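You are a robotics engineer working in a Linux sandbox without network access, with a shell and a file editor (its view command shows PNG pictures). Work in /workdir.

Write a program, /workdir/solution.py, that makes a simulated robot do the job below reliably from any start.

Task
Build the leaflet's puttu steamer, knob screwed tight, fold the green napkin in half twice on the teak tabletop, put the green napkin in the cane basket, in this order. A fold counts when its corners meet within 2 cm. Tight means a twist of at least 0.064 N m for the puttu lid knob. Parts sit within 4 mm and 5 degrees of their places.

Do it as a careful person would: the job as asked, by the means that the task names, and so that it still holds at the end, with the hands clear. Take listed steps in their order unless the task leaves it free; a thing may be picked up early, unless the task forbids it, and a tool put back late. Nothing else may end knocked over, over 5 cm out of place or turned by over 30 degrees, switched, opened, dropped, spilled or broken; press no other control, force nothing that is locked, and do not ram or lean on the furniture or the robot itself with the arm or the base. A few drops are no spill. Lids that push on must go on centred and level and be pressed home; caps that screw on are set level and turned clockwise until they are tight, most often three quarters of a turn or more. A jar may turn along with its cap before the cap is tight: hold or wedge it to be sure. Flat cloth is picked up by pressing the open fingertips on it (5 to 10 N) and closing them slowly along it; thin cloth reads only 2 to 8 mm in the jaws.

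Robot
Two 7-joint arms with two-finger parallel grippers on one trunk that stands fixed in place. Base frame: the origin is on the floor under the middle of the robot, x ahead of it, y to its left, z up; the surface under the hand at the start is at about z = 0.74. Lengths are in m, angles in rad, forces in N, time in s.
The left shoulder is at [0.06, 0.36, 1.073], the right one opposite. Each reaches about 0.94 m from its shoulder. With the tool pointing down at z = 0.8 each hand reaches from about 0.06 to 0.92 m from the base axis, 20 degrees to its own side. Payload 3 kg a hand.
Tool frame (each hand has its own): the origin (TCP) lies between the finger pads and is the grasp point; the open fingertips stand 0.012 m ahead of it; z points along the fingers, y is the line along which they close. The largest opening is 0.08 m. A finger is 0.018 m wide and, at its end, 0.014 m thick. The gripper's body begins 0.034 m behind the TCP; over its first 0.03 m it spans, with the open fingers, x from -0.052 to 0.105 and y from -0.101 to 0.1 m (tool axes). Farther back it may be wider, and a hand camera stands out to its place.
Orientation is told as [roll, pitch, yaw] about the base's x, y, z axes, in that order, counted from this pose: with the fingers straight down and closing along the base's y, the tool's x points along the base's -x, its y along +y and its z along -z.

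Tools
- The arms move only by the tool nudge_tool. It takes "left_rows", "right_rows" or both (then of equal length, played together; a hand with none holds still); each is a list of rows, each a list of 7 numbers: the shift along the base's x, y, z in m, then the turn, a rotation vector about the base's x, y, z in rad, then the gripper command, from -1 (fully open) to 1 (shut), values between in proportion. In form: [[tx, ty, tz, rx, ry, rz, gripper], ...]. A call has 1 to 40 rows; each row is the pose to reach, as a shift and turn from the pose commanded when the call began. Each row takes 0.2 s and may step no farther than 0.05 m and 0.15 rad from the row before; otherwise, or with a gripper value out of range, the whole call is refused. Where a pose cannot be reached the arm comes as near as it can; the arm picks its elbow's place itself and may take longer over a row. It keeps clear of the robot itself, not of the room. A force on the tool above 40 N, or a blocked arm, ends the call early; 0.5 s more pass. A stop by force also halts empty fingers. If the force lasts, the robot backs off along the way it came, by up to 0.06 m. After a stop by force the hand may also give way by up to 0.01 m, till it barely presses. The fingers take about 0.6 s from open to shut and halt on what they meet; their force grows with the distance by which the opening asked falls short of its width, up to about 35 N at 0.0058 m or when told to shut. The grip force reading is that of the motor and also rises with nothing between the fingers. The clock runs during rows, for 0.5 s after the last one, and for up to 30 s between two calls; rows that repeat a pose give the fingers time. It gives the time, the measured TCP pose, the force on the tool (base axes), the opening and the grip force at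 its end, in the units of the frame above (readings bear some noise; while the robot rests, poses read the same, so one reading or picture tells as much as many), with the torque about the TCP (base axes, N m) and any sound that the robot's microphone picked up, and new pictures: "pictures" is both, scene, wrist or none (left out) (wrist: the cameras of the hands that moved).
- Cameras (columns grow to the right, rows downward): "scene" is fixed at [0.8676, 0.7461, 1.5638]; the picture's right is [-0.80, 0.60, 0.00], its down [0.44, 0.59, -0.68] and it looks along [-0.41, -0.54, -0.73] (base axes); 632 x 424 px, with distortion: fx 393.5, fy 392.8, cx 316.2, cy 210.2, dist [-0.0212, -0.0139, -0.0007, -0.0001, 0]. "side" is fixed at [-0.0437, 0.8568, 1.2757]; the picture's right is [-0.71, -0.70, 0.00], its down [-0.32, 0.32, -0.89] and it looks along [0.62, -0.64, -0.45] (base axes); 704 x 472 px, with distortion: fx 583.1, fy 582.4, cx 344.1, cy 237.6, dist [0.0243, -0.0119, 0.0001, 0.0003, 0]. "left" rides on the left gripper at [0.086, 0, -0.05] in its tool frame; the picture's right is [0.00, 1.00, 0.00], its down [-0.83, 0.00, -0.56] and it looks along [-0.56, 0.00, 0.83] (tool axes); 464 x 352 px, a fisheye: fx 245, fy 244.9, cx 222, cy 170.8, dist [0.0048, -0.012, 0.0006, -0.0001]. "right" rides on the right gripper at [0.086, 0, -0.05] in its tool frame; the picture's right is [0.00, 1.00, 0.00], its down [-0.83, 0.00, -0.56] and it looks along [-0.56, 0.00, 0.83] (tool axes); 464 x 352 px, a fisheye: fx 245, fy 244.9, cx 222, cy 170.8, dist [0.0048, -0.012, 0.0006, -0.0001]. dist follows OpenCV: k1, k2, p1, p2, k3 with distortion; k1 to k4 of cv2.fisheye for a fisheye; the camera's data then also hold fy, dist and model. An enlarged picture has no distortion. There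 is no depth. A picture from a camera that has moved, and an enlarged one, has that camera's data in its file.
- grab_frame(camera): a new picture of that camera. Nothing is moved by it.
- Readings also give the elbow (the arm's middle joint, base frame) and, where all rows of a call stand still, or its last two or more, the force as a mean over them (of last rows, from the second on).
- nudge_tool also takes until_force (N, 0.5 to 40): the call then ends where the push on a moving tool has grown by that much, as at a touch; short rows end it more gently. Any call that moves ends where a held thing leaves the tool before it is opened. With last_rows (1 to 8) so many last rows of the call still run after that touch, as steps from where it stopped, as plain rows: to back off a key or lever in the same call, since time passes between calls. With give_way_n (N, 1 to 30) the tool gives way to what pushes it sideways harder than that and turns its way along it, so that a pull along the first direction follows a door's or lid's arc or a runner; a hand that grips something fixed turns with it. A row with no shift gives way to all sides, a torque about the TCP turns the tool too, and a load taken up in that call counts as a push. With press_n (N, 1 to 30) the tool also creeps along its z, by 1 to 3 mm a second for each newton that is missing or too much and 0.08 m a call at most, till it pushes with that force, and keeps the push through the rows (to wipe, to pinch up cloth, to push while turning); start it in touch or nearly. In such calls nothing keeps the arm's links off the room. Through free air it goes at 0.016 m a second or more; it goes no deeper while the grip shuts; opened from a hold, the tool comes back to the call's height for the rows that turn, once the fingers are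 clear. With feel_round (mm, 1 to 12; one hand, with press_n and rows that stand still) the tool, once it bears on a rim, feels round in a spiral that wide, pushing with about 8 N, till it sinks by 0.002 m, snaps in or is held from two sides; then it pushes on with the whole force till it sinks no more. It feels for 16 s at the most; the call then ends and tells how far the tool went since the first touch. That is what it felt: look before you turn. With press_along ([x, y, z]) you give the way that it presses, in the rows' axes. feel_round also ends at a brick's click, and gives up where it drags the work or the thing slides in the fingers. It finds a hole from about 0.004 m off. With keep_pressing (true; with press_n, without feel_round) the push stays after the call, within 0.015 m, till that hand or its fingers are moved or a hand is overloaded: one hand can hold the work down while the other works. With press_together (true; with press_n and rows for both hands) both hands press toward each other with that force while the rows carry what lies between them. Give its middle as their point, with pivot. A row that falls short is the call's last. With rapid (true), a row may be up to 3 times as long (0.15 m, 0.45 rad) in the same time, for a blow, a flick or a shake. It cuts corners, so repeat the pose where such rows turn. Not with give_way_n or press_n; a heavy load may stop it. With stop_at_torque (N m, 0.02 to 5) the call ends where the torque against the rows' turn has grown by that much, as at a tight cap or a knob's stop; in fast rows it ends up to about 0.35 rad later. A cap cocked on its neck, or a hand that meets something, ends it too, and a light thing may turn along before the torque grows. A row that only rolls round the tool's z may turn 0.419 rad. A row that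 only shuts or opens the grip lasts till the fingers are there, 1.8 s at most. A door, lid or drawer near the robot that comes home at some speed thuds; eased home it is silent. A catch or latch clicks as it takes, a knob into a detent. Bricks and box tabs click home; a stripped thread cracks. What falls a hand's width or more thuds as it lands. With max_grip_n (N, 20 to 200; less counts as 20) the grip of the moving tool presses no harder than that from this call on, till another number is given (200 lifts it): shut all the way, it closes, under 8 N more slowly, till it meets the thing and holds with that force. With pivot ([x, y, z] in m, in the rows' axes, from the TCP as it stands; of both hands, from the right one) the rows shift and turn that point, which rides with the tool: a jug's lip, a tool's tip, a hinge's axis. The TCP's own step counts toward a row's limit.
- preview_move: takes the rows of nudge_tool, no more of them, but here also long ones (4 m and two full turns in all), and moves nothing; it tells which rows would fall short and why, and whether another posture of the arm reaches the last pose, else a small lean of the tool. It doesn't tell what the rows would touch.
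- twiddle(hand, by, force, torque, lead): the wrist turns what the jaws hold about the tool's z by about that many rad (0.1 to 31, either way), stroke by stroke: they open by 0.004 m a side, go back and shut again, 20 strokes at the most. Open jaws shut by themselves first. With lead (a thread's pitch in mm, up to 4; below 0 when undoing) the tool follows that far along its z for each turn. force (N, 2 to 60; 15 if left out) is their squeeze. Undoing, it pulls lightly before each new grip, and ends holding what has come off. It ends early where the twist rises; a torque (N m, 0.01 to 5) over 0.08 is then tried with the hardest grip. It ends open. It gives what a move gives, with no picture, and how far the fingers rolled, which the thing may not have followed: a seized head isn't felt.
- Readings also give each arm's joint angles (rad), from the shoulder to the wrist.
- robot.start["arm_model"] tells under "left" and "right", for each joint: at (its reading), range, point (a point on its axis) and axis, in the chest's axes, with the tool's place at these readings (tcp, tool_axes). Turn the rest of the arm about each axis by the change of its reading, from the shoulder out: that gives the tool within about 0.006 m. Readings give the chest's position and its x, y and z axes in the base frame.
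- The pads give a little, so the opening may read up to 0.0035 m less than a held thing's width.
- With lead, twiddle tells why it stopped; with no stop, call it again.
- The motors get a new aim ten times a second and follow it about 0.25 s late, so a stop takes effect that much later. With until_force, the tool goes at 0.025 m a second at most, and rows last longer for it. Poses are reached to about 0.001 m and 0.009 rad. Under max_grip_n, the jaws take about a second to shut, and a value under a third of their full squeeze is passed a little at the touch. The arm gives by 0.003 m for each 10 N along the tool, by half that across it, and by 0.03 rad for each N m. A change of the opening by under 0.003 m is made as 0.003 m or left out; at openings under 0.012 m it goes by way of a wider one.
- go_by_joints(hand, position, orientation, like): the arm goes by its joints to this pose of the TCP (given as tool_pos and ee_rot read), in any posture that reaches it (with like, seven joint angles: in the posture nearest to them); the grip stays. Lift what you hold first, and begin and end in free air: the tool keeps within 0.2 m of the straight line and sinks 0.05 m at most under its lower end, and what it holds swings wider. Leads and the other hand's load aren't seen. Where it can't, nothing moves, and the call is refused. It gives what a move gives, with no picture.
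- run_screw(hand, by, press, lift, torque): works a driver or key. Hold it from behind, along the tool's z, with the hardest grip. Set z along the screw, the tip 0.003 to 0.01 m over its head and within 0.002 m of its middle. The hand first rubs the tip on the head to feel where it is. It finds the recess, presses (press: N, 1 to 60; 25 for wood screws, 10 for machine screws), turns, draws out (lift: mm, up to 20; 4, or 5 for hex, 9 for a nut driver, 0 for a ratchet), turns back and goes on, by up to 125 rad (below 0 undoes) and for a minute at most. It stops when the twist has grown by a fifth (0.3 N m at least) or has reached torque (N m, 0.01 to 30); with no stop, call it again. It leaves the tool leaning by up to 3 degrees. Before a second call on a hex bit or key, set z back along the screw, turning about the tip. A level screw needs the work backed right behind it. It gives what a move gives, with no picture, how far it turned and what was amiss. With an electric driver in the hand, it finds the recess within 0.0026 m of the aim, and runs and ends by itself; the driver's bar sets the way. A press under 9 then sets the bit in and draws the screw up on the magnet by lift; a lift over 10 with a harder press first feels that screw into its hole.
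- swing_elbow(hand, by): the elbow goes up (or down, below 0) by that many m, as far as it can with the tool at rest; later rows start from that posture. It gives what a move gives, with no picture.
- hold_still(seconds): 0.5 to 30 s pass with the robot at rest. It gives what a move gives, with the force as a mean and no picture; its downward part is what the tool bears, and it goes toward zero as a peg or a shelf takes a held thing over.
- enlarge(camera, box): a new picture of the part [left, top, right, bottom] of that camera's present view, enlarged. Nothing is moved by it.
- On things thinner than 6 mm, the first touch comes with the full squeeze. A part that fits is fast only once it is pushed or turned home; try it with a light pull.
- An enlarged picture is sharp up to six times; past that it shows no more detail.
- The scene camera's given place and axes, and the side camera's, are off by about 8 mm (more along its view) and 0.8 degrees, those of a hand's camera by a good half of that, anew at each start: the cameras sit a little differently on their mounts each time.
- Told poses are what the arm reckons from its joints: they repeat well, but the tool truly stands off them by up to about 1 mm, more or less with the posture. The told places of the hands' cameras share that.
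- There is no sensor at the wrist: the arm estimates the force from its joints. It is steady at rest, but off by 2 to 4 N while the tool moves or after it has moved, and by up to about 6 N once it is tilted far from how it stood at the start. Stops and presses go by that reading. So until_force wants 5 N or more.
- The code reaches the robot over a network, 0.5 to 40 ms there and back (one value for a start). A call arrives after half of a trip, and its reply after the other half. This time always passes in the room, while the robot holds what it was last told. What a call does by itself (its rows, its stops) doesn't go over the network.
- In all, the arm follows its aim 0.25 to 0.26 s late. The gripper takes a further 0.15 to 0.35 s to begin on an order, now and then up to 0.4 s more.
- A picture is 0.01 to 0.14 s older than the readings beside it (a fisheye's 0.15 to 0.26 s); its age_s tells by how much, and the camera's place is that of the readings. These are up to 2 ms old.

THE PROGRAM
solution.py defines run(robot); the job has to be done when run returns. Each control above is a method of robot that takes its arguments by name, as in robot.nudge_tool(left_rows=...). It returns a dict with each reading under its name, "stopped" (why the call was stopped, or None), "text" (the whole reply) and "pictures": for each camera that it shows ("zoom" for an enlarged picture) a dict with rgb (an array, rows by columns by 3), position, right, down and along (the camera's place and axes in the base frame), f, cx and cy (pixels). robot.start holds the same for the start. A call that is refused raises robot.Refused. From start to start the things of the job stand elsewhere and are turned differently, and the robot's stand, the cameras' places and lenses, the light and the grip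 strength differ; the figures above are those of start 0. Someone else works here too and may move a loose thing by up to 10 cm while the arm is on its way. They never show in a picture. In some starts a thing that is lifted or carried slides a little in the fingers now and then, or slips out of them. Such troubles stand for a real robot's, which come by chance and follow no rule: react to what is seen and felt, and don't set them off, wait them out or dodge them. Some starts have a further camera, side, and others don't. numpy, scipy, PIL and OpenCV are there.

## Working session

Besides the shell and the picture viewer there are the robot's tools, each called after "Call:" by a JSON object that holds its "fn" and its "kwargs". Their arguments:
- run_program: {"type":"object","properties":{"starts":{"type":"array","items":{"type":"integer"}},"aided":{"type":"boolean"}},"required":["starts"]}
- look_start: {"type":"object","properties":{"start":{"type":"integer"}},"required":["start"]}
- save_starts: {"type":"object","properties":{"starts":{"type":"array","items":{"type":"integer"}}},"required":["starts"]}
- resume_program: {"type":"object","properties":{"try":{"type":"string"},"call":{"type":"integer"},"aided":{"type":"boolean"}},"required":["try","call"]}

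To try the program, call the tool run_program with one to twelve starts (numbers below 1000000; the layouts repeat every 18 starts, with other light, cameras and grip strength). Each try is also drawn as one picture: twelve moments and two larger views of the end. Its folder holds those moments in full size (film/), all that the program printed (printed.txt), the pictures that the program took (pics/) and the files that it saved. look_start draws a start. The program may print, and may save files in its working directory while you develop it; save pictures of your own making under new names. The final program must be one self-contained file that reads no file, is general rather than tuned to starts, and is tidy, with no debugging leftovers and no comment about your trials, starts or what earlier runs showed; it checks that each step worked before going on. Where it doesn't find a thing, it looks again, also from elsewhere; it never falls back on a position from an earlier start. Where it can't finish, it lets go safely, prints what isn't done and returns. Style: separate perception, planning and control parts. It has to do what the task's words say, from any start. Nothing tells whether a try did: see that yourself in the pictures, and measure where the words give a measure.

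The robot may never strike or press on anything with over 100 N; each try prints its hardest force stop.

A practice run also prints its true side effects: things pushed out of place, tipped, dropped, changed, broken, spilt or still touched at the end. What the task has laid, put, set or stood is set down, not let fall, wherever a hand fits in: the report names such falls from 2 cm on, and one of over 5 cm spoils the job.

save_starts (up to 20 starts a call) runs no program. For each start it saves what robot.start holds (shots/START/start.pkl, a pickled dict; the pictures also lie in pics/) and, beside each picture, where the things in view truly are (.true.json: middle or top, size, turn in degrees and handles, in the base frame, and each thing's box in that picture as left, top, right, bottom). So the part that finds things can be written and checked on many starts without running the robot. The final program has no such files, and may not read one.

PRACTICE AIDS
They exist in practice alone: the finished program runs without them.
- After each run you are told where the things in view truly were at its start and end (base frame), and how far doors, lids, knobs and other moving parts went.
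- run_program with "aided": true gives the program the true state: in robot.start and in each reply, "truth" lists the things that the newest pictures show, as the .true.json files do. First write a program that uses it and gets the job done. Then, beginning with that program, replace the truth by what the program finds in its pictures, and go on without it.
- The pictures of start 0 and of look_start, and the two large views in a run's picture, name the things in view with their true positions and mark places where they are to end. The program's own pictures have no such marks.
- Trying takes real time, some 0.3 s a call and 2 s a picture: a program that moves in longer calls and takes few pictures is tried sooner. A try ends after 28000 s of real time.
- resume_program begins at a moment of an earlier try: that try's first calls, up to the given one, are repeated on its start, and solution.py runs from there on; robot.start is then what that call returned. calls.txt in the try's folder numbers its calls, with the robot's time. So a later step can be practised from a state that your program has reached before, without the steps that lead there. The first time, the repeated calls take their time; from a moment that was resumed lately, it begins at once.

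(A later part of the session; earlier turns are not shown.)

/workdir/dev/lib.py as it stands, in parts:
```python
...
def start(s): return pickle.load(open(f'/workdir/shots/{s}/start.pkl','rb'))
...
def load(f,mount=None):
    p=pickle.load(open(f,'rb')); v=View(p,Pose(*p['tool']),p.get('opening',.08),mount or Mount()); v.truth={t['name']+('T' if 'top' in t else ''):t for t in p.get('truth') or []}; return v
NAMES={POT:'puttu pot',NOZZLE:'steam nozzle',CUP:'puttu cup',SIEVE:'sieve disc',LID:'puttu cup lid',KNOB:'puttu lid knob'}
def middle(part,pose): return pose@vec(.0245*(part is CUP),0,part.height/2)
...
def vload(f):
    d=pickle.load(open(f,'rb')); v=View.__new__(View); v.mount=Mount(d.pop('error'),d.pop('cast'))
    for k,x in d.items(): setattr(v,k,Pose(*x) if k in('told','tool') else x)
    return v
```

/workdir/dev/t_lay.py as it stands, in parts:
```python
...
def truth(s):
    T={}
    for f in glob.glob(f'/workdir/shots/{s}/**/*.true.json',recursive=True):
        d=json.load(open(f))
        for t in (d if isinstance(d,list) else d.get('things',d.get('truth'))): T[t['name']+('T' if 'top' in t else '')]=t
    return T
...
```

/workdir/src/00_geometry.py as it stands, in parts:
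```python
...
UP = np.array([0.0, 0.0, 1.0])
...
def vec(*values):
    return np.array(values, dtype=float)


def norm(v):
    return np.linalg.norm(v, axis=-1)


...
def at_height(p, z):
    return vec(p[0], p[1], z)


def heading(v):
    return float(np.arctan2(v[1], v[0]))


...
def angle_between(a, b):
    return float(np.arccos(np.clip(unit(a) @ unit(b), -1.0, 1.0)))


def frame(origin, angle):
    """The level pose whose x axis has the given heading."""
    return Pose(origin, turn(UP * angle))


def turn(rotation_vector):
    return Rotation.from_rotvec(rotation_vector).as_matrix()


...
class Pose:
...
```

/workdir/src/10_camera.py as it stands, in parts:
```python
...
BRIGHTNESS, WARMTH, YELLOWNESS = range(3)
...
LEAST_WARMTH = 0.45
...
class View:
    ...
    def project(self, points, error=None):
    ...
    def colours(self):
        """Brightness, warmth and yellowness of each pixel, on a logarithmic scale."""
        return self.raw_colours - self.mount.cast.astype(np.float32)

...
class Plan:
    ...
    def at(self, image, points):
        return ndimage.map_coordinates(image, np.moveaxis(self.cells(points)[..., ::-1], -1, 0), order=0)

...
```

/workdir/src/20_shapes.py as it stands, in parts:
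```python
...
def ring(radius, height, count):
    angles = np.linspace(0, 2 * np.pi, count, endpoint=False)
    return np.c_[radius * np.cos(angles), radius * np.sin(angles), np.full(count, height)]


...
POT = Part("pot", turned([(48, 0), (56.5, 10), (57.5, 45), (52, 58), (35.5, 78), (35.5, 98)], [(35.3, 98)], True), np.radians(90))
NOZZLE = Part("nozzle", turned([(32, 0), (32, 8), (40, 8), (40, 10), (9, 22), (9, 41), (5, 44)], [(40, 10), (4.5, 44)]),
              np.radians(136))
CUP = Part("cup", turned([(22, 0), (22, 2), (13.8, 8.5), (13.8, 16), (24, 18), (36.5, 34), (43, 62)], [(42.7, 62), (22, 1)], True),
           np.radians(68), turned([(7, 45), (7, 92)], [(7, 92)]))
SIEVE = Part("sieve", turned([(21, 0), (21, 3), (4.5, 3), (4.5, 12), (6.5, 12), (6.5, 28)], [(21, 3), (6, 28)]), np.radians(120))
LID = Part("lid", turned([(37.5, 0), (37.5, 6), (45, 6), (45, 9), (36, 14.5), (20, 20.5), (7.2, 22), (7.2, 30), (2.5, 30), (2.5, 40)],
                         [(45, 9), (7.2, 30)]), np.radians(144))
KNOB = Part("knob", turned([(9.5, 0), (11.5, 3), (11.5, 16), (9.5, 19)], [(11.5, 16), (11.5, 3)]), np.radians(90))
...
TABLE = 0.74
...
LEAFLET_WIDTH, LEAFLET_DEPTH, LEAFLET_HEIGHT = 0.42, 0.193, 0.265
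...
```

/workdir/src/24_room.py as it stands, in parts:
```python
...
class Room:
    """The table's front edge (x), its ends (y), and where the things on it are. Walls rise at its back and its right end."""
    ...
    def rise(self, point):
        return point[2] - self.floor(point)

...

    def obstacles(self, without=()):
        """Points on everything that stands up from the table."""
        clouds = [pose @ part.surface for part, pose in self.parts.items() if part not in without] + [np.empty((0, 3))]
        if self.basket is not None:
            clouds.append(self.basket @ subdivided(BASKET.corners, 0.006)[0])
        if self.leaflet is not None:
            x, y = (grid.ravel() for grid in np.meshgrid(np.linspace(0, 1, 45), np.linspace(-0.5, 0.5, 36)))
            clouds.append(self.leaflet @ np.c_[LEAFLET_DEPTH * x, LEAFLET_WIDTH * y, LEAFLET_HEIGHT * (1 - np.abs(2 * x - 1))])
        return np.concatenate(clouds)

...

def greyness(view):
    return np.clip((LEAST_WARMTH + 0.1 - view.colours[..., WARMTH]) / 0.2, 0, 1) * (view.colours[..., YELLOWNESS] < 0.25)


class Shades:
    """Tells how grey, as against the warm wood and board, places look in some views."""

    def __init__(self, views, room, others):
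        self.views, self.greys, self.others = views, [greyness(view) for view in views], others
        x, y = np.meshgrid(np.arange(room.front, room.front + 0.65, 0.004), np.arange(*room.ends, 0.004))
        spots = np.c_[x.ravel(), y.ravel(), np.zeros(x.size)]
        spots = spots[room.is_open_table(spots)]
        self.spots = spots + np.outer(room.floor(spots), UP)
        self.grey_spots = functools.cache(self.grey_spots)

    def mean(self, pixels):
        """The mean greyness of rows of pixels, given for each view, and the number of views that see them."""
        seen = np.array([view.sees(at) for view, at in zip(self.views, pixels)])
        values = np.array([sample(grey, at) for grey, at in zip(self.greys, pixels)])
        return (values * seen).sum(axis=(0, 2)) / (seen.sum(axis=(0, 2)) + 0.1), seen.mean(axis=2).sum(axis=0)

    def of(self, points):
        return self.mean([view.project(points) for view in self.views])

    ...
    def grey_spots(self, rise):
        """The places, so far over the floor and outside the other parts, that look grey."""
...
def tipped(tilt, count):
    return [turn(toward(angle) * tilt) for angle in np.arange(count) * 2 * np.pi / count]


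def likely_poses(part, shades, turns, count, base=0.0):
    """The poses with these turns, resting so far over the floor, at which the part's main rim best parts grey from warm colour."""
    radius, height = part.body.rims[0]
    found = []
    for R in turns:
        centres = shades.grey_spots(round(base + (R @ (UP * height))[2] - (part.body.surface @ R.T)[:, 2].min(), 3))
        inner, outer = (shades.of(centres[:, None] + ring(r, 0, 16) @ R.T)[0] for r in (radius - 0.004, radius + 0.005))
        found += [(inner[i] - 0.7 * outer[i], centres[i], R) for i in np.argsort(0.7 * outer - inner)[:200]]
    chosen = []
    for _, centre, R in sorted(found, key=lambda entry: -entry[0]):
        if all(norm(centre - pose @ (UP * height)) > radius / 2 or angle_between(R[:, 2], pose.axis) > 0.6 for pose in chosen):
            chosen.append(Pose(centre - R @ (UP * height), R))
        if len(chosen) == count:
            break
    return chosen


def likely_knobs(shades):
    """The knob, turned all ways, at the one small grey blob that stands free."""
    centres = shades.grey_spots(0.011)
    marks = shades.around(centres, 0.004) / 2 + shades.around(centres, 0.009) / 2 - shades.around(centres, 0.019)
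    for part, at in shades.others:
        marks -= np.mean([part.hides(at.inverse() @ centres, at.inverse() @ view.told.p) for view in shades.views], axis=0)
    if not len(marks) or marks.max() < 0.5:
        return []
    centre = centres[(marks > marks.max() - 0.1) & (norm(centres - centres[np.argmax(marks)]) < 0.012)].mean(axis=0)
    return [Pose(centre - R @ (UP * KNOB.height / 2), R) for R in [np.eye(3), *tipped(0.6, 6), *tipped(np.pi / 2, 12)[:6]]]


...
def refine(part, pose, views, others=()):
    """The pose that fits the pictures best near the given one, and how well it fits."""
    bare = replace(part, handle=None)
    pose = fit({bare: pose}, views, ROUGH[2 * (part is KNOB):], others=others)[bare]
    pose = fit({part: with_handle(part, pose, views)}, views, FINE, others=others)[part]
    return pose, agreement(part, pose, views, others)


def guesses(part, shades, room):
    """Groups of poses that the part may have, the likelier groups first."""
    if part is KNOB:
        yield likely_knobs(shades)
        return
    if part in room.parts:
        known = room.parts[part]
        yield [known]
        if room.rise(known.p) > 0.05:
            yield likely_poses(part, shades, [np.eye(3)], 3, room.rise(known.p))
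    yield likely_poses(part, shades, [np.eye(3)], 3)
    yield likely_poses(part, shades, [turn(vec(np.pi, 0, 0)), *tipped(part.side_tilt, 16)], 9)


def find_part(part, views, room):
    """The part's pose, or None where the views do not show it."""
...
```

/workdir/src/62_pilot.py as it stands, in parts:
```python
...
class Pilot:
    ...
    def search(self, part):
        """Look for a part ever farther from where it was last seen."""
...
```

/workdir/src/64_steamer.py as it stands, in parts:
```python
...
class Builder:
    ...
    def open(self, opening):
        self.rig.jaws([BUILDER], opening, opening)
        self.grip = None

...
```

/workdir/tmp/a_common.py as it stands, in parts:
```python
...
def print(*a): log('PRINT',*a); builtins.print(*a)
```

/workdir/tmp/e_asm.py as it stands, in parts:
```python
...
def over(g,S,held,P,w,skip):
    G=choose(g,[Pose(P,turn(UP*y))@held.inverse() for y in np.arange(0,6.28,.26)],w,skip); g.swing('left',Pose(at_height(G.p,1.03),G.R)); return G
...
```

View /workdir/tmp/a.png

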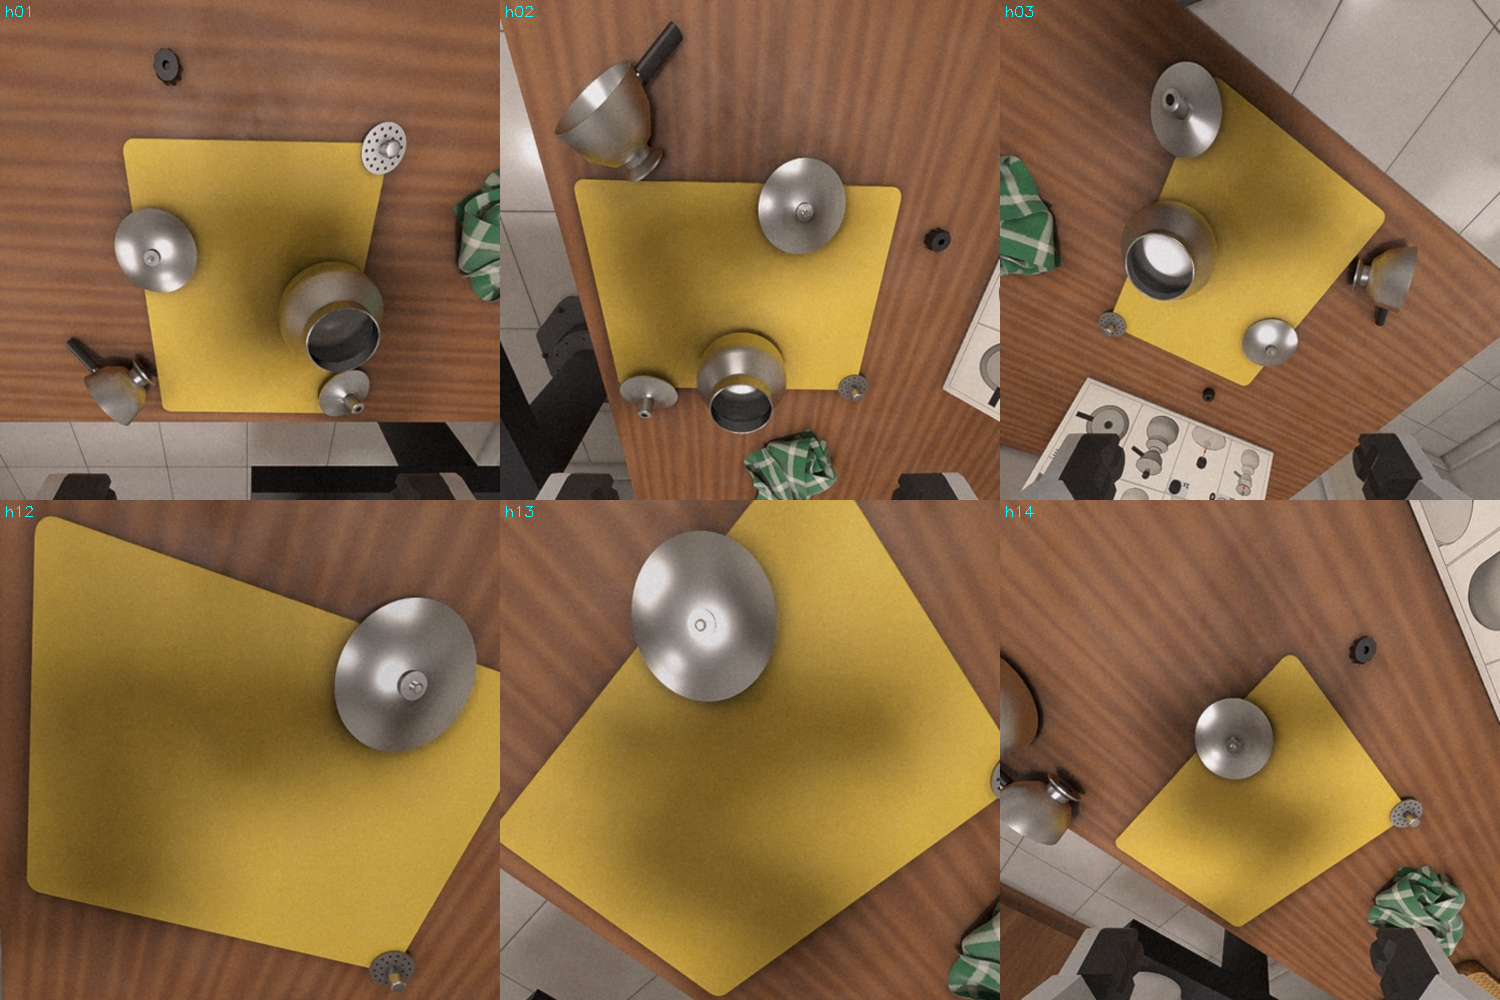

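```bash
cd /workdir && cat > dev/t_cup.py <<'E'
import sys; sys.path.insert(0,'dev')
from lib import *
def room_of(T):
    R=Room(); t=T['teak tabletopT']['top']; R.front=t[0]-.39; R.ends=(t[1]-.7775,t[1]+.7775)
    t=T['yellow prep board']; R.board=frame(at_height(t['centre'],TABLE),np.radians(t['yaw']+90)); return R
def tp(T,S):
    t=T[NAMES[S]]; R=turn(UP*np.radians(t['yaw'])); return Pose(np.array(t['centre'])-R@[.0245*(S is CUP),0,S.height/2],R)
if __name__=='__main__':
  for d,ids in (('044_start116',(1,2,3)),('044_start116',(14,15)),('044_start125',(1,2,3)),('043_start8',(1,2,3))):
    V=[vload('runs/%s/v%02d.vw'%(d,i)) for i in ids]; T=V[-1].truth; R=room_of(T); M=vload('runs/%s/v04.vw'%d).mount
    for v in V: v.mount=M
    R.parts={S:tp(T,S) for S in (POT,LID)}; others=list(R.parts.items()); print(d,T['puttu cup']['centre']); t0=time.time()
    for group in guesses(CUP,Shades(V,R,others),R):
        for g in group:
            q,m=refine(CUP,g,V,others); print('  ',middle(CUP,g),'tilt %.0f az %.0f ->'%(np.degrees(angle_between(g.axis,UP)),np.degrees(heading(g.axis))),middle(CUP,q),'tilt %.0f az %.0f match %.2f low %.3f'%(np.degrees(angle_between(q.axis,UP)),np.degrees(heading(q.axis)),m,(q@CUP.surface)[:,2].min()))
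    print(time.time()-t0)
E
python3 dev/t_cup.py
```

```text
044_start116 [0.448, 0.68, 0.764]
   [0.8575 0.4275 0.771 ] tilt 0 az 0 -> [0.848  0.4131 0.7812] tilt 6 az -166 match 0.23 low 0.747
   [0.8855 0.4035 0.771 ] tilt 0 az 0 -> [0.8719 0.4158 0.758 ] tilt 15 az 72 match 0.18 low 0.729
   [0.3775 0.1955 0.771 ] tilt 0 az 0 -> [0.341  0.1935 0.7816] tilt 1 az 24 match 0.17 low 0.750
   [0.8869 0.4035 0.7951] tilt 68 az 180 -> [0.8719 0.4254 0.7587] tilt 64 az -173 match 0.18 low 0.730
   [0.8862 0.3988 0.7884] tilt 68 az 135 -> [0.8862 0.4109 0.7622] tilt 67 az 135 match 0.18 low 0.736
   [0.8862 0.4002 0.7884] tilt 68 az -135 -> [0.8486 0.4322 0.796 ] tilt 67 az -141 match 0.21 low 0.754
   [0.8775 0.3708 0.7724] tilt 68 az 90 -> [0.8876 0.3713 0.7603] tilt 67 az 96 match 0.27 low 0.732
   [0.8775 0.4148 0.7724] tilt 68 az 90 -> [0.8612 0.4004 0.7747] tilt 59 az 92 match 0.20 low 0.720
   [0.6182 0.5962 0.7984] tilt 68 az -135 -> [0.5998 0.6005 0.7476] tilt 68 az -136 match 0.29 low 0.689
   [0.9015 0.3955 0.771 ] tilt 180 az -90 -> [0.8944 0.3756 0.7676] tilt 173 az 130 match 0.31 low 0.735
   [0.8775 0.4762 0.7724] tilt 68 az -90 -> [0.8836 0.4833 0.7517] tilt 72 az -80 match 0.24 low 0.721
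   [0.8869 0.4595 0.7951] tilt 68 az 180 -> [0.884  0.4314 0.7765] tilt 74 az -175 match 0.15 low 0.738
1.378443956375122
044_start116 [0.384, 0.743, 0.764]
   [0.8775 0.5795 0.771 ] tilt 0 az 0 -> [0.8747 0.5913 0.7661] tilt 5 az 99 match 0.13 low 0.734
   [0.8455 0.6235 0.771 ] tilt 0 az 0 -> [0.84   0.6222 0.7755] tilt 2 az 9 match 0.16 low 0.745
   [0.8655 0.5515 0.771 ] tilt 0 az 0 -> [0.8526 0.5715 0.7789] tilt 8 az -163 match 0.23 low 0.743
   [0.895  0.5851 0.7934] tilt 68 az -158 -> [0.8847 0.5659 0.7587] tilt 71 az -171 match 0.24 low 0.725
   [0.623  0.6019 0.8034] tilt 68 az 157 -> [0.5963 0.6081 0.7373] tilt 42 az 158 match 0.37 low 0.700
   [0.8909 0.5555 0.7951] tilt 68 az 180 -> [0.8849 0.5754 0.7831] tilt 78 az 177 match 0.14 low 0.738
   [0.8982 0.5708 0.7884] tilt 68 az 135 -> [0.9006 0.5848 0.7739] tilt 76 az 145 match 0.17 low 0.735
   [0.9055 0.5475 0.771 ] tilt 180 az -90 -> [0.8711 0.5685 0.7694] tilt 176 az -147 match 0.14 low 0.736
   [0.627  0.6091 0.8034] tilt 68 az -158 -> [0.599  0.6186 0.7503] tilt 64 az -163 match 0.27 low 0.698
   [0.9095 0.5835 0.771 ] tilt 180 az -90 -> [0.9094 0.5982 0.7671] tilt 175 az -179 match 0.32 low 0.734
   [0.5979 0.5911 0.7614] tilt 68 az 22 -> [0.6021 0.6093 0.7553] tilt 54 az 18 match 0.24 low 0.707
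   [0.5979 0.6239 0.7614] tilt 68 az -23 -> [0.5967 0.6023 0.7574] tilt 64 az -24 match 0.24 low 0.704
0.9268341064453125
044_start125 [0.392, 0.681, 0.764]
   [0.7255 0.4155 0.771 ] tilt 0 az 0 -> [0.7109 0.4345 0.7687] tilt 12 az 80 match 0.16 low 0.738
   [0.2775 0.7755 0.771 ] tilt 0 az 0 -> [0.2478 0.7509 0.7739] tilt 2 az 92 match 0.08 low 0.741
   [0.7455 0.4075 0.771 ] tilt 0 az 0 -> [0.7078 0.4265 0.7652] tilt 13 az -150 match 0.12 low 0.731
   [0.723  0.4091 0.7934] tilt 68 az -158 -> [0.7093 0.433  0.79  ] tilt 76 az -163 match 0.15 low 0.739
   [0.7175 0.7075 0.771 ] tilt 180 az -90 -> [0.7203 0.6955 0.7631] tilt 170 az 173 match 0.20 low 0.728
   [0.7375 0.3915 0.771 ] tilt 180 az -90 -> [0.7268 0.4094 0.7743] tilt 179 az 69 match 0.20 low 0.742
   [0.723  0.4139 0.7934] tilt 68 az 157 -> [0.7087 0.4265 0.7511] tilt 72 az 172 match 0.17 low 0.700
   [0.7255 0.5875 0.771 ] tilt 180 az -90 -> [0.7185 0.608  0.7679] tilt 166 az 133 match 0.18 low 0.726
   [0.7215 0.6475 0.771 ] tilt 180 az -90 -> [0.7195 0.6502 0.7741] tilt 172 az 34 match 0.19 low 0.735
   [0.3415 0.3595 0.771 ] tilt 180 az -90 -> [0.3365 0.3626 0.7714] tilt 169 az 16 match 0.27 low 0.728
   [0.3983 0.6704 0.7811] tilt 68 az 112 -> [0.3915 0.6764 0.7645] tilt 65 az 106 match 0.63 low 0.740
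   [0.707  0.6971 0.7934] tilt 68 az -158 -> [0.6972 0.6825 0.7802] tilt 80 az 179 match 0.21 low 0.734
1.5388989448547363
043_start8 [0.448, 0.68, 0.764]
   [0.8495 0.4315 0.771 ] tilt 0 az 0 -> [0.8549 0.4436 0.7765] tilt 6 az -159 match 0.19 low 0.741
   [0.3735 0.7715 0.771 ] tilt 0 az 0 -> [0.3447 0.7463 0.7712] tilt 5 az 156 match 0.07 low 0.738
   [0.8455 0.4075 0.771 ] tilt 0 az 0 -> [0.847  0.4166 0.7582] tilt 15 az 65 match 0.15 low 0.729
   [0.8829 0.4075 0.7951] tilt 68 az 180 -> [0.8807 0.3822 0.7685] tilt 66 az -178 match 0.19 low 0.735
   [0.8735 0.3708 0.7724] tilt 68 az 90 -> [0.8548 0.3558 0.7739] tilt 62 az 94 match 0.20 low 0.721
   [0.8862 0.4042 0.7884] tilt 68 az -135 -> [0.8652 0.4303 0.78  ] tilt 70 az -134 match 0.21 low 0.734
   [0.9015 0.3995 0.771 ] tilt 180 az -90 -> [0.8923 0.4169 0.7688] tilt 165 az 130 match 0.26 low 0.726
   [0.8735 0.4202 0.7724] tilt 68 az -90 -> [0.865  0.4198 0.7493] tilt 78 az -76 match 0.28 low 0.693
   [0.4295 0.3635 0.771 ] tilt 180 az -90 -> [0.4235 0.3611 0.7619] tilt 165 az 20 match 0.30 low 0.715
   [0.8862 0.3828 0.7884] tilt 68 az 135 -> [0.8934 0.3881 0.7533] tilt 83 az 135 match 0.28 low 0.714
   [0.8782 0.4068 0.7884] tilt 68 az 135 -> [0.8625 0.3768 0.7798] tilt 60 az 137 match 0.16 low 0.733
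   [0.8059 0.4439 0.7514] tilt 68 az -23 -> [0.8097 0.4488 0.7502] tilt 65 az -12 match 0.09 low 0.710
1.380436897277832
```

```bash
cd /workdir && sed -n 1,75p src/10_camera.py; python3 - <<'E'
import sys; sys.path.insert(0,'dev')
from lib import *
ims=[]
for d,i in (('116',1),('116',2),('116',3),('116',14),('125',1),('125',2)):
    v=vload('runs/044_start%s/v%02d.vw'%(d,i)); u=v.project(np.array([v.truth['puttu cup']['centre']]))[0].astype(int)
    c=lambda a:cv2.resize(cv2.getRectSubPix(a,(140,140),tuple(map(float,u))),(250,250))
    g=lambda a:cv2.cvtColor((255*a.clip(0,1)).astype(np.uint8),cv2.COLOR_GRAY2BGR)
    ims.append(np.vstack([c(v.rgb[:,:,::-1].copy()),c(g(greyness(v))),c(g(v.colours[...,WARMTH]/1.2))]))
cv2.imwrite('tmp/a.png',np.hstack(ims))
E
```

```text
# ---------------------------------------------------------------------------
# Perception: cameras
# ---------------------------------------------------------------------------

BRIGHTNESS, WARMTH, YELLOWNESS = range(3)
TEAK = vec(0.0, 0.76, -0.02)
LEAST_WARMTH = 0.45


@dataclass
class Mount:
    """What is known of a hand camera: its shift and turn off the told place, in its own axes, and its colour cast."""
    error: np.ndarray = field(default_factory=lambda: np.zeros(6))
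    cast: np.ndarray = field(default_factory=lambda: np.zeros(3))


class View:
    """One picture with its camera; `tool` is the pose of the hand that carries the camera."""

    def __init__(self, picture, tool, opening, mount):
        self.rgb = picture["rgb"]
        self.size = np.array(self.rgb.shape[1::-1])
        self.focal = vec(picture["f"], picture.get("fy", picture["f"]))
        self.centre = vec(picture["cx"], picture["cy"])
        self.fisheye = picture["dist"] if picture.get("model") == "fisheye" else None
        axes = np.array([picture["right"], picture["down"], picture["along"]]).T
        self.told = Pose(np.array(picture["position"]), Rotation.from_matrix(axes).as_matrix())
        self.tool, self.opening, self.mount = tool, opening, mount

    def camera(self, error=None):
        error = self.mount.error if error is None else error
        return self.told @ Pose(error[:3], turn(error[3:]))

    def project(self, points, error=None):
        camera = self.camera(error)
        local = (np.asarray(points) - camera.p) @ camera.R
        flat = local[..., :2] / np.maximum(local[..., 2:], 1e-3)
        if self.fisheye is not None:
            radius = norm(flat)[..., None] + 1e-12
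            angle = np.arctan(radius)
            flat = flat / radius * angle * np.polyval([*self.fisheye[::-1], 1.0], angle ** 2)
        return self.centre + self.focal * flat

    def pixels_per_metre(self, points):
        return self.focal[0] / norm(points - self.told.p)

    def raw_colours(self):
        red, green, blue = cv2.split(np.log(cv2.GaussianBlur(self.rgb.astype(np.float32), (0, 0), 0.8) + 4))
        return cv2.merge([green, red - blue, 2 * green - red - blue])

    @property
    def colours(self):
        """Brightness, warmth and yellowness of each pixel, on a logarithmic scale."""
        return self.raw_colours - self.mount.cast.astype(np.float32)

    def hidden(self):
        """A mask of the border and of what the gripper hides."""
        mask = np.pad(np.zeros(self.size[::-1] - 4, np.uint8), 2, constant_values=255)
        hiding = [*hand_boxes(self.opening)[:4] + [[-0.0015], [0.0015]], [(-0.03, -0.102, -0.07), (0.028, 0.102, -0.034)]]
        for box in hiding:
            corners = self.tool @ np.array(list(itertools.product(*np.transpose(box))))
            cv2.fillConvexPoly(mask, cv2.convexHull(self.project(corners).clip(-9999, 9999).astype(np.int32)), 255)
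        return mask | cv2.morphologyEx((self.rgb.max(axis=2) == 0).astype(np.uint8), cv2.MORPH_OPEN, np.ones((9, 9), np.uint8))

    def sees(self, pixels):
        return sample(self.hidden, pixels) == 0


def sample(image, pixels):
    """The image's values at the pixels, interpolated."""
    flat = np.asarray(pixels, dtype=np.float32).reshape(-1, 2).clip(-9999, 9999)
    padded = np.pad(flat, ((0, 1024 - len(flat) % 1024), (0, 0))).reshape(-1, 1024, 2)
    values = cv2.remap(image, padded, None, cv2.INTER_LINEAR, borderMode=cv2.BORDER_REPLICATE)
```

View /workdir/tmp/a.png

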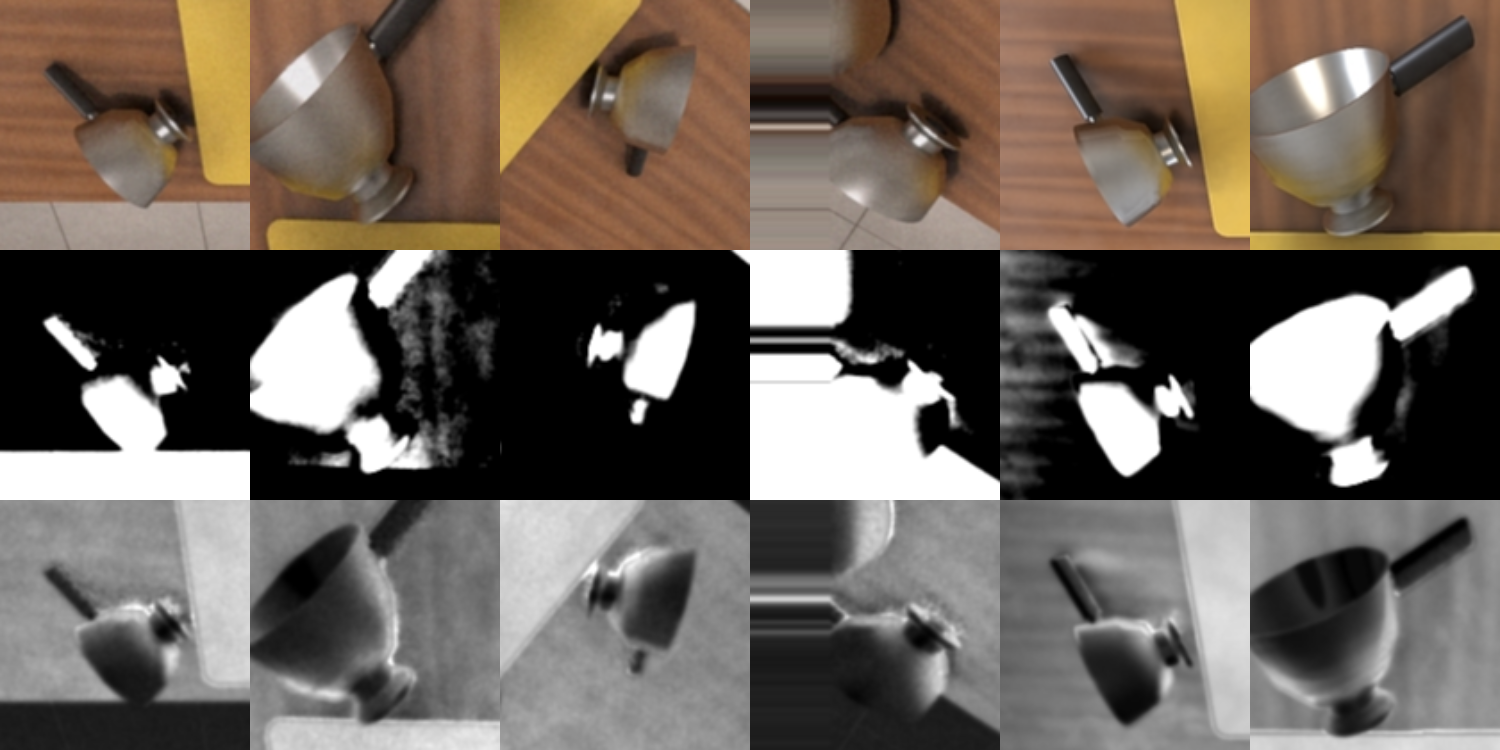

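```bash
cd /workdir && python3 - <<'E'
s=open('src/24_room.py').read()
i=s.index('def likely_poses'); j=s.index('def likely_knobs')
s=s[:i]+'''def likely_poses(part, shades, turns, count, base=0.0):
    """The poses with these turns, resting so far over the floor, at which the part's top looks grey and its surroundings do not."""
    sideways, found = ring(1, 0, 16), []
    for R in turns:
        surface = part.body.surface @ R.T
        upper = surface[surface[:, 2] > surface[:, 2].mean()]
        middle = upper.mean(axis=0)
        inside = 0.85 * (upper[np.linspace(0, len(upper) - 1, 24).astype(int)] - middle)
        outside = surface[np.argmax(surface @ sideways.T + 0.1 * surface[:, 2:], axis=0)] + 0.005 * sideways - middle
        centres = shades.grey_spots(round(base + middle[2] - surface[:, 2].min(), 3))
        marks = shades.of(centres[:, None] + inside)[0] - 0.7 * shades.of(centres[:, None] + outside)[0]
        found += [(marks[i], Pose(centres[i] - middle, R)) for i in np.argsort(-marks)[:200]]
    chosen, bulk = [], UP * part.height / 2
    for _, pose in sorted(found, key=lambda entry: -entry[0]):
        if all(norm(pose @ bulk - known @ bulk) > part.radius / 2 or angle_between(pose.axis, known.axis) > 0.6 for known in chosen):
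            chosen.append(pose)
        if len(chosen) == count:
            break
    return chosen


'''+s[j:]
open('tmp/24_new.py','w').write(s)
E
cat > dev/t_find.py <<'E'
import sys; sys.path.insert(0,'dev')
from lib import *
import re
if len(sys.argv)>3: exec(open(sys.argv[3]).read())
def room_of(T,n):
    R=Room(); t=T['teak tabletopT']['top']; R.front=t[0]-.39; R.ends=(t[1]-.7775,t[1]+.7775)
    def fp(n,off): t=T[n]; return frame(at_height(t['centre'],TABLE),np.radians(t['yaw']+off))
    R.board=fp('yellow prep board',90); R.leaflet=fp('puttu steamer leaflet',90)@frame(vec(-.0965,0,0),0); return R
if __name__=='__main__':
  for d in sorted(glob.glob('runs/04[34]_*')+glob.glob('runs/039_*'))[int(sys.argv[1])::int(sys.argv[2])]:
    V=[vload(d+'/v%02d.vw'%i) for i in (1,2,3)]; T=V[-1].truth; M=vload(d+'/v04.vw').mount
    for v in V: v.mount=M
    R=room_of(T,0); out=[]; t0=time.time()
    for P in (POT,LID,NOZZLE,CUP,SIEVE,KNOB):
        q=find_part(P,V,R); t=T[NAMES[P]]
        if q: R.parts[P]=q
        e=q and 1000*norm(middle(P,q)-t['centre']); a=q and np.degrees(angle_between(q.axis,UP))
        if not q or e>8 or (P is not KNOB and abs(a-t['tilt'])>8): out.append('%s %s'%(P.name,q and 'e%.0f t%.0f/%d'%(e,a,t['tilt'])))
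    print(d[5:],'%.0fs'%(time.time()-t0),out,flush=True)
E
(python3 dev/t_find.py 0 1 > tmp/o1.txt 2>&1 &) ; python3 dev/t_find.py 0 1 tmp/24_new.py > tmp/o2.txt 2>&1; sleep 3; paste tmp/o1.txt tmp/o2.txt
```

```text
039_start12 2s []	039_start12 3s ['sieve e11 t113/25']
039_start13 2s []	039_start13 2s []
039_start17 3s []	039_start17 3s ['cup None']
039_start37 2s ['knob e8 t30/0']	039_start37 4s ['sieve e11 t116/25', 'knob e8 t30/0']
039_start39 2s []	039_start39 2s []
039_start40 2s []	039_start40 2s []
039_start46 3s ['pot e11 t4/13']	039_start46 3s []
039_start5 2s []	039_start5 2s []
Traceback (most recent call last):	Traceback (most recent call last):
  File "/workdir/dev/t_find.py", line 13, in <module>	  File "/workdir/dev/t_find.py", line 13, in <module>
    R=room_of(T,0); out=[]; t0=time.time()	    R=room_of(T,0); out=[]; t0=time.time()
  File "/workdir/dev/t_find.py", line 8, in room_of	  File "/workdir/dev/t_find.py", line 8, in room_of
    R.board=fp('yellow prep board',90); R.leaflet=fp('puttu steamer leaflet',90)@frame(vec(-.0965,0,0),0); return R	    R.board=fp('yellow prep board',90); R.leaflet=fp('puttu steamer leaflet',90)@frame(vec(-.0965,0,0),0); return R
  File "/workdir/dev/t_find.py", line 7, in fp	  File "/workdir/dev/t_find.py", line 7, in fp
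    def fp(n,off): t=T[n]; return frame(at_height(t['centre'],TABLE),np.radians(t['yaw']+off))	    def fp(n,off): t=T[n]; return frame(at_height(t['centre'],TABLE),np.radians(t['yaw']+off))
KeyError: 'puttu steamer leaflet'	KeyError: 'puttu steamer leaflet'
```

```bash
cd /workdir && python3 - <<'E'
s=open('dev/t_find.py').read()
s=s.replace("R=room_of(T,0)","R=room_of(T,int(d.split('start')[1])%18)").replace("    R=Room(); t=T['teak","    T={**LEAF[n],**T}; R=Room(); t=T['teak")
s=s.replace("def room_of","LEAF=pickle.load(open('tmp/leaf.pkl','rb'))\ndef room_of")
open('dev/t_find.py','w').write(s)
import glob,json,pickle,re
L={}
for f in glob.glob('shots/*/pics/*.true.json')+glob.glob('shots/*/*.true.json'):
    n=int(f.split('/')[1])%18; d=json.load(open(f)); d=d if isinstance(d,list) else d.get('things',d)
    for t in d:
        if t['name'] in('puttu steamer leaflet','yellow prep board'): L.setdefault(n,{})[t['name']]=t
print({n:len(v) for n,v in sorted(L.items())}); pickle.dump(L,open('tmp/leaf.pkl','wb'))
s=open('tmp/24_new.py').read()
s=s.replace('''        found += [(marks[i]''','''        rims = [ring(radius + step, height, 16) @ R.T - middle for step in (-0.004, 0.005)]
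        marks += shades.of(centres[:, None] + rims[0])[0] - 0.7 * shades.of(centres[:, None] + rims[1])[0]
        found += [(marks[i]''').replace("    sideways, found = ring(1, 0, 16), []","    sideways, found = ring(1, 0, 16), []\n    radius, height = part.body.rims[0]")
s=s.replace("    yield likely_poses(part, shades, [np.eye(3)], 3)\n    yield","    yield likely_poses(part, shades, [np.eye(3)], 3)\n    yield likely_poses(part, shades, tipped(0.3, 8), 4)\n    yield")
open('tmp/24_new2.py','w').write(s)
E
(python3 dev/t_find.py 0 1 > tmp/o1.txt 2>&1 &) ; python3 dev/t_find.py 0 1 tmp/24_new2.py > tmp/o2.txt 2>&1; sleep 3; paste tmp/o1.txt tmp/o2.txt | grep "'"
```

```text
{0: 2, 1: 1, 2: 1, 3: 1, 4: 2, 5: 1, 6: 1, 7: 1, 9: 1, 10: 1, 11: 1, 12: 2, 13: 1, 14: 1, 15: 1, 16: 2, 17: 2}
039_start37 2s ['knob e8 t30/0']	039_start37 2s ['knob e8 t30/0']
039_start46 3s ['pot e11 t4/13']	039_start46 3s []
    R=room_of(T,int(d.split('start')[1])%18); out=[]; t0=time.time()	    R=room_of(T,int(d.split('start')[1])%18); out=[]; t0=time.time()
    R.board=fp('yellow prep board',90); R.leaflet=fp('puttu steamer leaflet',90)@frame(vec(-.0965,0,0),0); return R	    R.board=fp('yellow prep board',90); R.leaflet=fp('puttu steamer leaflet',90)@frame(vec(-.0965,0,0),0); return R
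    def fp(n,off): t=T[n]; return frame(at_height(t['centre'],TABLE),np.radians(t['yaw']+off))	    def fp(n,off): t=T[n]; return frame(at_height(t['centre'],TABLE),np.radians(t['yaw']+off))
KeyError: 'puttu steamer leaflet'	KeyError: 'puttu steamer leaflet'
```

```bash
cd /workdir && python3 - <<'E'
import glob,pickle,re
L=pickle.load(open('tmp/leaf.pkl','rb'))
for f in glob.glob('runs/0[34]*/v*.vw')+glob.glob('runs/027*/over.pkl'):
    n=int(re.search(r'start(\d+)',f)[1])%18
    if 'puttu steamer leaflet' in L.get(n,{}): continue
    T=pickle.load(open(f,'rb'))['truth']; T=T if isinstance(T,dict) else {t['name']:t for t in T}
    if 'puttu steamer leaflet' in T: L.setdefault(n,{})['puttu steamer leaflet']=T['puttu steamer leaflet']
print([n for n in range(18) if 'puttu steamer leaflet' not in L.get(n,{})]); pickle.dump(L,open('tmp/leaf.pkl','wb'))
E
(python3 dev/t_find.py 0 1 > tmp/o1.txt 2>&1 &) ; python3 dev/t_find.py 0 1 tmp/24_new2.py > tmp/o2.txt 2>&1; sleep 3; paste tmp/o1.txt tmp/o2.txt | grep "'"; wc -l tmp/o2.txt
```

```text
[2, 6, 7, 11, 14]
039_start37 2s ['knob e8 t30/0']	039_start37 2s ['knob e8 t30/0']
039_start46 2s ['pot e11 t4/13']	039_start46 2s []
039_start51 2s ['knob e10 t32/0']	039_start51 2s ['knob e10 t32/0']
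039_start8 3s []	039_start8 4s ['cup None']
043_start17 3s []	043_start17 4s ['cup None']
043_start46 3s ['pot e11 t4/13']	043_start46 2s []
043_start8 3s []	043_start8 4s ['cup None']
044_start116 3s []	044_start116 4s ['cup None']
044_start118 2s ['knob e9 t34/0']	044_start118 2s ['knob e9 t34/0']
30 tmp/o2.txt
```

```bash
cd /workdir && cat > dev/t_cup.py <<'E'
import sys; sys.argv=sys.argv[:1]+['0','1']+sys.argv[1:]; exec(open('dev/t_find.py').read().split("if __name__")[0])
def tp(T,S):
    t=T[NAMES[S]]; R=turn(UP*np.radians(t['yaw'])); return Pose(np.array(t['centre'])-R@[.0245*(S is CUP),0,S.height/2],R)
for d,ids in (('044_start116',(1,2,3)),('044_start116',(14,15)),('043_start17',(1,2,3))):
    V=[vload('runs/%s/v%02d.vw'%(d,i)) for i in ids]; T=V[-1].truth; R=room_of(T,int(d.split('start')[1])%18); M=vload('runs/%s/v04.vw'%d).mount
    for v in V: v.mount=M
    R.parts={S:tp(T,S) for S in (POT,LID,NOZZLE)}; others=list(R.parts.items()); print(d,T['puttu cup']['centre']); t0=time.time()
    for group in list(guesses(CUP,Shades(V,R,others),R))[-1:]:
        for g in group:
            q,m=refine(CUP,g,V,others); print('  ',g@(UP*.031),'tilt %.0f az %.0f ->'%(np.degrees(angle_between(g.axis,UP)),np.degrees(heading(g.axis))),q@(UP*.031),'tilt %.0f az %.0f match %.2f low %.3f'%(np.degrees(angle_between(q.axis,UP)),np.degrees(heading(q.axis)),m,(q@CUP.surface)[:,2].min()))
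E
python3 dev/t_cup.py tmp/24_new.py;  python3 dev/t_cup.py | head -20
```

```text
044_start116 [0.448, 0.68, 0.764]
   [0.821  0.5075 0.7714] tilt 180 az -90 -> [0.8158 0.5122 0.7764] tilt 175 az -3 match 0.21 low 0.741
   [0.4358 0.6715 0.7731] tilt 68 az -0 -> [0.4325 0.6702 0.7707] tilt 76 az -1 match 0.22 low 0.713
   [0.833  0.4835 0.7714] tilt 180 az -90 -> [0.8473 0.4775 0.7636] tilt 159 az -6 match 0.13 low 0.719
   [0.8283 0.4151 0.773 ] tilt 68 az -135 -> [0.8342 0.4112 0.7701] tilt 70 az -125 match 0.18 low 0.737
   [0.817  0.4275 0.7714] tilt 180 az -90 -> [0.8174 0.4262 0.7675] tilt 176 az 70 match 0.10 low 0.734
   [0.817  0.4635 0.7714] tilt 180 az -90 -> [0.8177 0.4673 0.7745] tilt 170 az -41 match 0.12 low 0.736
   [0.425  0.6675 0.7714] tilt 180 az -90 -> [0.4243 0.6662 0.7769] tilt 177 az 123 match 0.26 low 0.744
   [0.8293 0.4141 0.7731] tilt 68 az 90 -> [0.8352 0.4134 0.7797] tilt 69 az 99 match 0.18 low 0.747
   [0.833  0.4035 0.7714] tilt 180 az -90 -> [0.84   0.3992 0.77  ] tilt 172 az 145 match 0.16 low 0.734
044_start116 [0.384, 0.743, 0.764]
   [0.601  0.5995 0.7814] tilt 180 az -90 -> [0.5999 0.5965 0.7783] tilt 174 az -6 match 0.27 low 0.743
   [0.5923 0.6151 0.783 ] tilt 68 az -135 -> [0.5931 0.6111 0.7791] tilt 64 az -139 match 0.17 low 0.737
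   [0.6013 0.6021 0.7831] tilt 68 az 90 -> [0.6013 0.5932 0.7681] tilt 73 az 87 match 0.17 low 0.697
   [0.6055 0.6106 0.7823] tilt 68 az -45 -> [0.6045 0.61   0.7746] tilt 70 az -39 match 0.20 low 0.693
   [0.591  0.6024 0.7831] tilt 68 az 22 -> [0.5897 0.6006 0.7746] tilt 61 az 16 match 0.30 low 0.699
   [0.6013 0.6089 0.7831] tilt 68 az -90 -> [0.6015 0.6105 0.76  ] tilt 67 az -91 match 0.25 low 0.682
   [0.5963 0.5999 0.783 ] tilt 68 az 135 -> [0.5985 0.5947 0.789 ] tilt 69 az 137 match 0.22 low 0.707
   [0.5984 0.5995 0.7829] tilt 68 az 180 -> [0.6014 0.5998 0.7869] tilt 71 az 175 match 0.14 low 0.709
   [0.837  0.5915 0.7714] tilt 180 az -90 -> [0.8373 0.5878 0.7729] tilt 171 az 39 match 0.20 low 0.736
043_start17 [0.392, 0.681, 0.764]
   [0.3665 0.6734 0.773 ] tilt 68 az -113 -> [0.3677 0.6774 0.769 ] tilt 66 az -116 match 0.18 low 0.736
   [0.365  0.6755 0.7714] tilt 180 az -90 -> [0.367  0.6718 0.7755] tilt 174 az 83 match 0.25 low 0.740
   [0.3855 0.6746 0.7723] tilt 68 az -45 -> [0.3846 0.6752 0.774 ] tilt 69 az -43 match 0.15 low 0.741
   [0.5424 0.5835 0.7829] tilt 68 az 180 -> [0.5504 0.5836 0.7724] tilt 72 az 171 match 0.11 low 0.739
   [0.5363 0.5951 0.783 ] tilt 68 az -135 -> [0.5336 0.5956 0.7819] tilt 57 az -129 match 0.12 low 0.747
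   [0.3678 0.6715 0.7731] tilt 68 az -0 -> [0.3673 0.673  0.7707] tilt 69 az -8 match 0.19 low 0.714
   [0.333  0.3715 0.7714] tilt 180 az -90 -> [0.3349 0.3707 0.7693] tilt 172 az 38 match 0.15 low 0.733
   [0.5493 0.5861 0.7831] tilt 68 az 90 -> [0.5466 0.584  0.7816] tilt 66 az 88 match 0.14 low 0.705
   [0.2465 0.1856 0.773 ] tilt 68 az 112 -> [0.2422 0.1817 0.7789] tilt 69 az 107 match 0.14 low 0.700
044_start116 [0.448, 0.68, 0.764]
   [0.6013 0.6038 0.7824] tilt 68 az -135 -> [0.6071 0.6062 0.7703] tilt 68 az -136 match 0.29 low 0.689
   [0.7883 0.4275 0.7724] tilt 68 az -0 -> [0.7935 0.4273 0.7642] tilt 64 az 3 match 0.07 low 0.731
   [0.405  0.3595 0.771 ] tilt 180 az -90 -> [0.4008 0.3565 0.7593] tilt 170 az -29 match 0.24 low 0.722
   [0.8127 0.4438 0.7724] tilt 68 az -45 -> [0.809  0.4422 0.7777] tilt 76 az -37 match 0.13 low 0.743
   [0.4413 0.6592 0.7724] tilt 68 az 135 -> [0.435  0.6595 0.7735] tilt 68 az 126 match 0.42 low 0.741
   [0.833  0.3828 0.7724] tilt 68 az 90 -> [0.8225 0.3812 0.7799] tilt 74 az 84 match 0.18 low 0.746
   [0.8127 0.3832 0.7724] tilt 68 az 45 -> [0.8204 0.389  0.7695] tilt 59 az 48 match 0.19 low 0.735
   [0.5864 0.6025 0.7824] tilt 68 az -23 -> [0.5909 0.6018 0.7697] tilt 54 az -29 match 0.25 low 0.727
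   [0.7883 0.4035 0.7724] tilt 68 az -0 -> [0.7897 0.4026 0.7728] tilt 58 az 10 match 0.10 low 0.712
044_start116 [0.384, 0.743, 0.764]
   [0.6116 0.5965 0.7824] tilt 68 az 157 -> [0.6111 0.5971 0.7535] tilt 42 az 158 match 0.37 low 0.700
   [0.6156 0.6145 0.7824] tilt 68 az -158 -> [0.6112 0.612  0.7705] tilt 64 az -163 match 0.27 low 0.698
   [0.5864 0.5965 0.7824] tilt 68 az 22 -> [0.5906 0.5998 0.7747] tilt 54 az 18 match 0.24 low 0.707
   [0.5864 0.6185 0.7824] tilt 68 az -23 -> [0.5911 0.6141 0.7782] tilt 64 az -24 match 0.24 low 0.704
   [0.5624 0.6185 0.7824] tilt 68 az -23 -> [0.5657 0.6174 0.7775] tilt 67 az -23 match 0.14 low 0.702
   [0.602  0.5849 0.7824] tilt 68 az 68 -> [0.5999 0.5862 0.7741] tilt 58 az 63 match 0.16 low 0.702
   [0.5687 0.5872 0.7824] tilt 68 az 45 -> [0.5826 0.5857 0.7549] tilt 58 az 51 match 0.23 low 0.687
   [0.6    0.5969 0.7824] tilt 68 az 112 -> [0.6053 0.5915 0.7634] tilt 68 az 116 match 0.20 low 0.684
   [0.3796 0.6325 0.7724] tilt 68 az 157 -> [0.3785 0.6288 0.7738] tilt 68 az 152 match 0.13 low 0.727
```

```bash
cd /workdir && python3 - <<'E'
s=open('src/24_room.py').read()
s=s.replace('''def greyness(view):
    return np.clip((LEAST_WARMTH + 0.1 - view.colours[..., WARMTH]) / 0.2, 0, 1) * (view.colours[..., YELLOWNESS] < 0.25)
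''','''def greyness(view, known):
    """How grey each pixel is, as against the warm wood and board; half of it where one of the known point clouds shows."""
    weight = np.ones(view.rgb.shape[:2], np.float32)
    for points in known:
        cv2.fillConvexPoly(weight, cv2.convexHull(view.project(points).clip(-9999, 9999).astype(np.int32)), 0.5)
    return weight * np.clip((LEAST_WARMTH + 0.1 - view.colours[..., WARMTH]) / 0.2, 0, 1) * (view.colours[..., YELLOWNESS] < 0.25)
''')
s=s.replace('''    """Tells how grey, as against the warm wood and board, places look in some views."""

    def __init__(self, views, room, others):
        self.views, self.greys, self.others = views, [greyness(view) for view in views], others
''','''    """Tells how grey places look in some views."""

    def __init__(self, views, room, others):
        known = [at @ part.body.surface for part, at in others if room.rise(at.p) < 0.05] + [room.leaflet_points()] * (room.leaflet is not None)
        self.views, self.greys, self.others = views, [greyness(view, known) for view in views], others
''')
s=s.replace('''            x, y = (grid.ravel() for grid in np.meshgrid(np.linspace(0, 1, 45), np.linspace(-0.5, 0.5, 36)))
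            clouds.append(self.leaflet @ np.c_[LEAFLET_DEPTH * x, LEAFLET_WIDTH * y, LEAFLET_HEIGHT * (1 - np.abs(2 * x - 1))])
''','''            clouds.append(self.leaflet_points())
''').replace('''    def obstacles(self''','''    def leaflet_points(self):
        x, y = (grid.ravel() for grid in np.meshgrid(np.linspace(0, 1, 45), np.linspace(-0.5, 0.5, 36)))
        return self.leaflet @ np.c_[LEAFLET_DEPTH * x, LEAFLET_WIDTH * y, LEAFLET_HEIGHT * (1 - np.abs(2 * x - 1))]

    def obstacles(self''')
s=s.replace('''    yield likely_poses(part, shades, [np.eye(3)], 3)
    yield likely_poses(part, shades, [turn(vec(np.pi, 0, 0)), *tipped(part.side_tilt, 16)], 9)
''','''    yield likely_poses(part, shades, [np.eye(3)], 3) + likely_poses(part, shades, tipped(0.3, 8), 2)
    yield likely_poses(part, shades, [turn(vec(np.pi, 0, 0)), *tipped(part.side_tilt, 20)], 24)
''').replace("angle_between(R[:, 2], pose.axis) > 0.6 for pose","angle_between(R[:, 2], pose.axis) > 0.4 for pose")
open('src/24_room.py','w').write(s)
E
python3 dev/t_cup.py | grep -v "match 0.[012]"; (python3 dev/t_find.py 0 2 > tmp/o1.txt 2>&1 &) ; python3 dev/t_find.py 1 2 > tmp/o2.txt 2>&1; sleep 4; cat tmp/o1.txt tmp/o2.txt | grep "'"; cat tmp/o1.txt tmp/o2.txt | wc -l
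```

```text
044_start116 [0.448, 0.68, 0.764]
   [0.4299 0.6602 0.7724] tilt 68 az 126 -> [0.4312 0.6622 0.7721] tilt 65 az 122 match 0.60 low 0.737
   [0.6403 0.2106 0.7724] tilt 68 az 144 -> [0.6404 0.2178 0.7791] tilt 62 az 147 match 0.31 low 0.712
   [0.5843 0.2355 0.7724] tilt 68 az -0 -> [0.5851 0.2363 0.7737] tilt 69 az -0 match 0.31 low 0.692
   [0.4459 0.6682 0.7724] tilt 68 az 108 -> [0.4458 0.664  0.7803] tilt 63 az 112 match 0.30 low 0.710
044_start116 [0.384, 0.743, 0.764]
   [0.6403 0.1995 0.7724] tilt 68 az -0 -> [0.6423 0.1921 0.7665] tilt 66 az -0 match 0.37 low 0.734
   [0.6377 0.2284 0.7724] tilt 68 az -36 -> [0.6392 0.2288 0.7716] tilt 66 az -36 match 0.31 low 0.739
043_start17 [0.392, 0.681, 0.764]
   [0.3739 0.6682 0.7724] tilt 68 az 108 -> [0.3727 0.6672 0.7738] tilt 65 az 107 match 0.56 low 0.739
039_start51 3s ['knob e10 t32/0']
044_start118 3s ['knob e9 t34/0']
039_start37 3s ['knob e8 t30/0']
28
```

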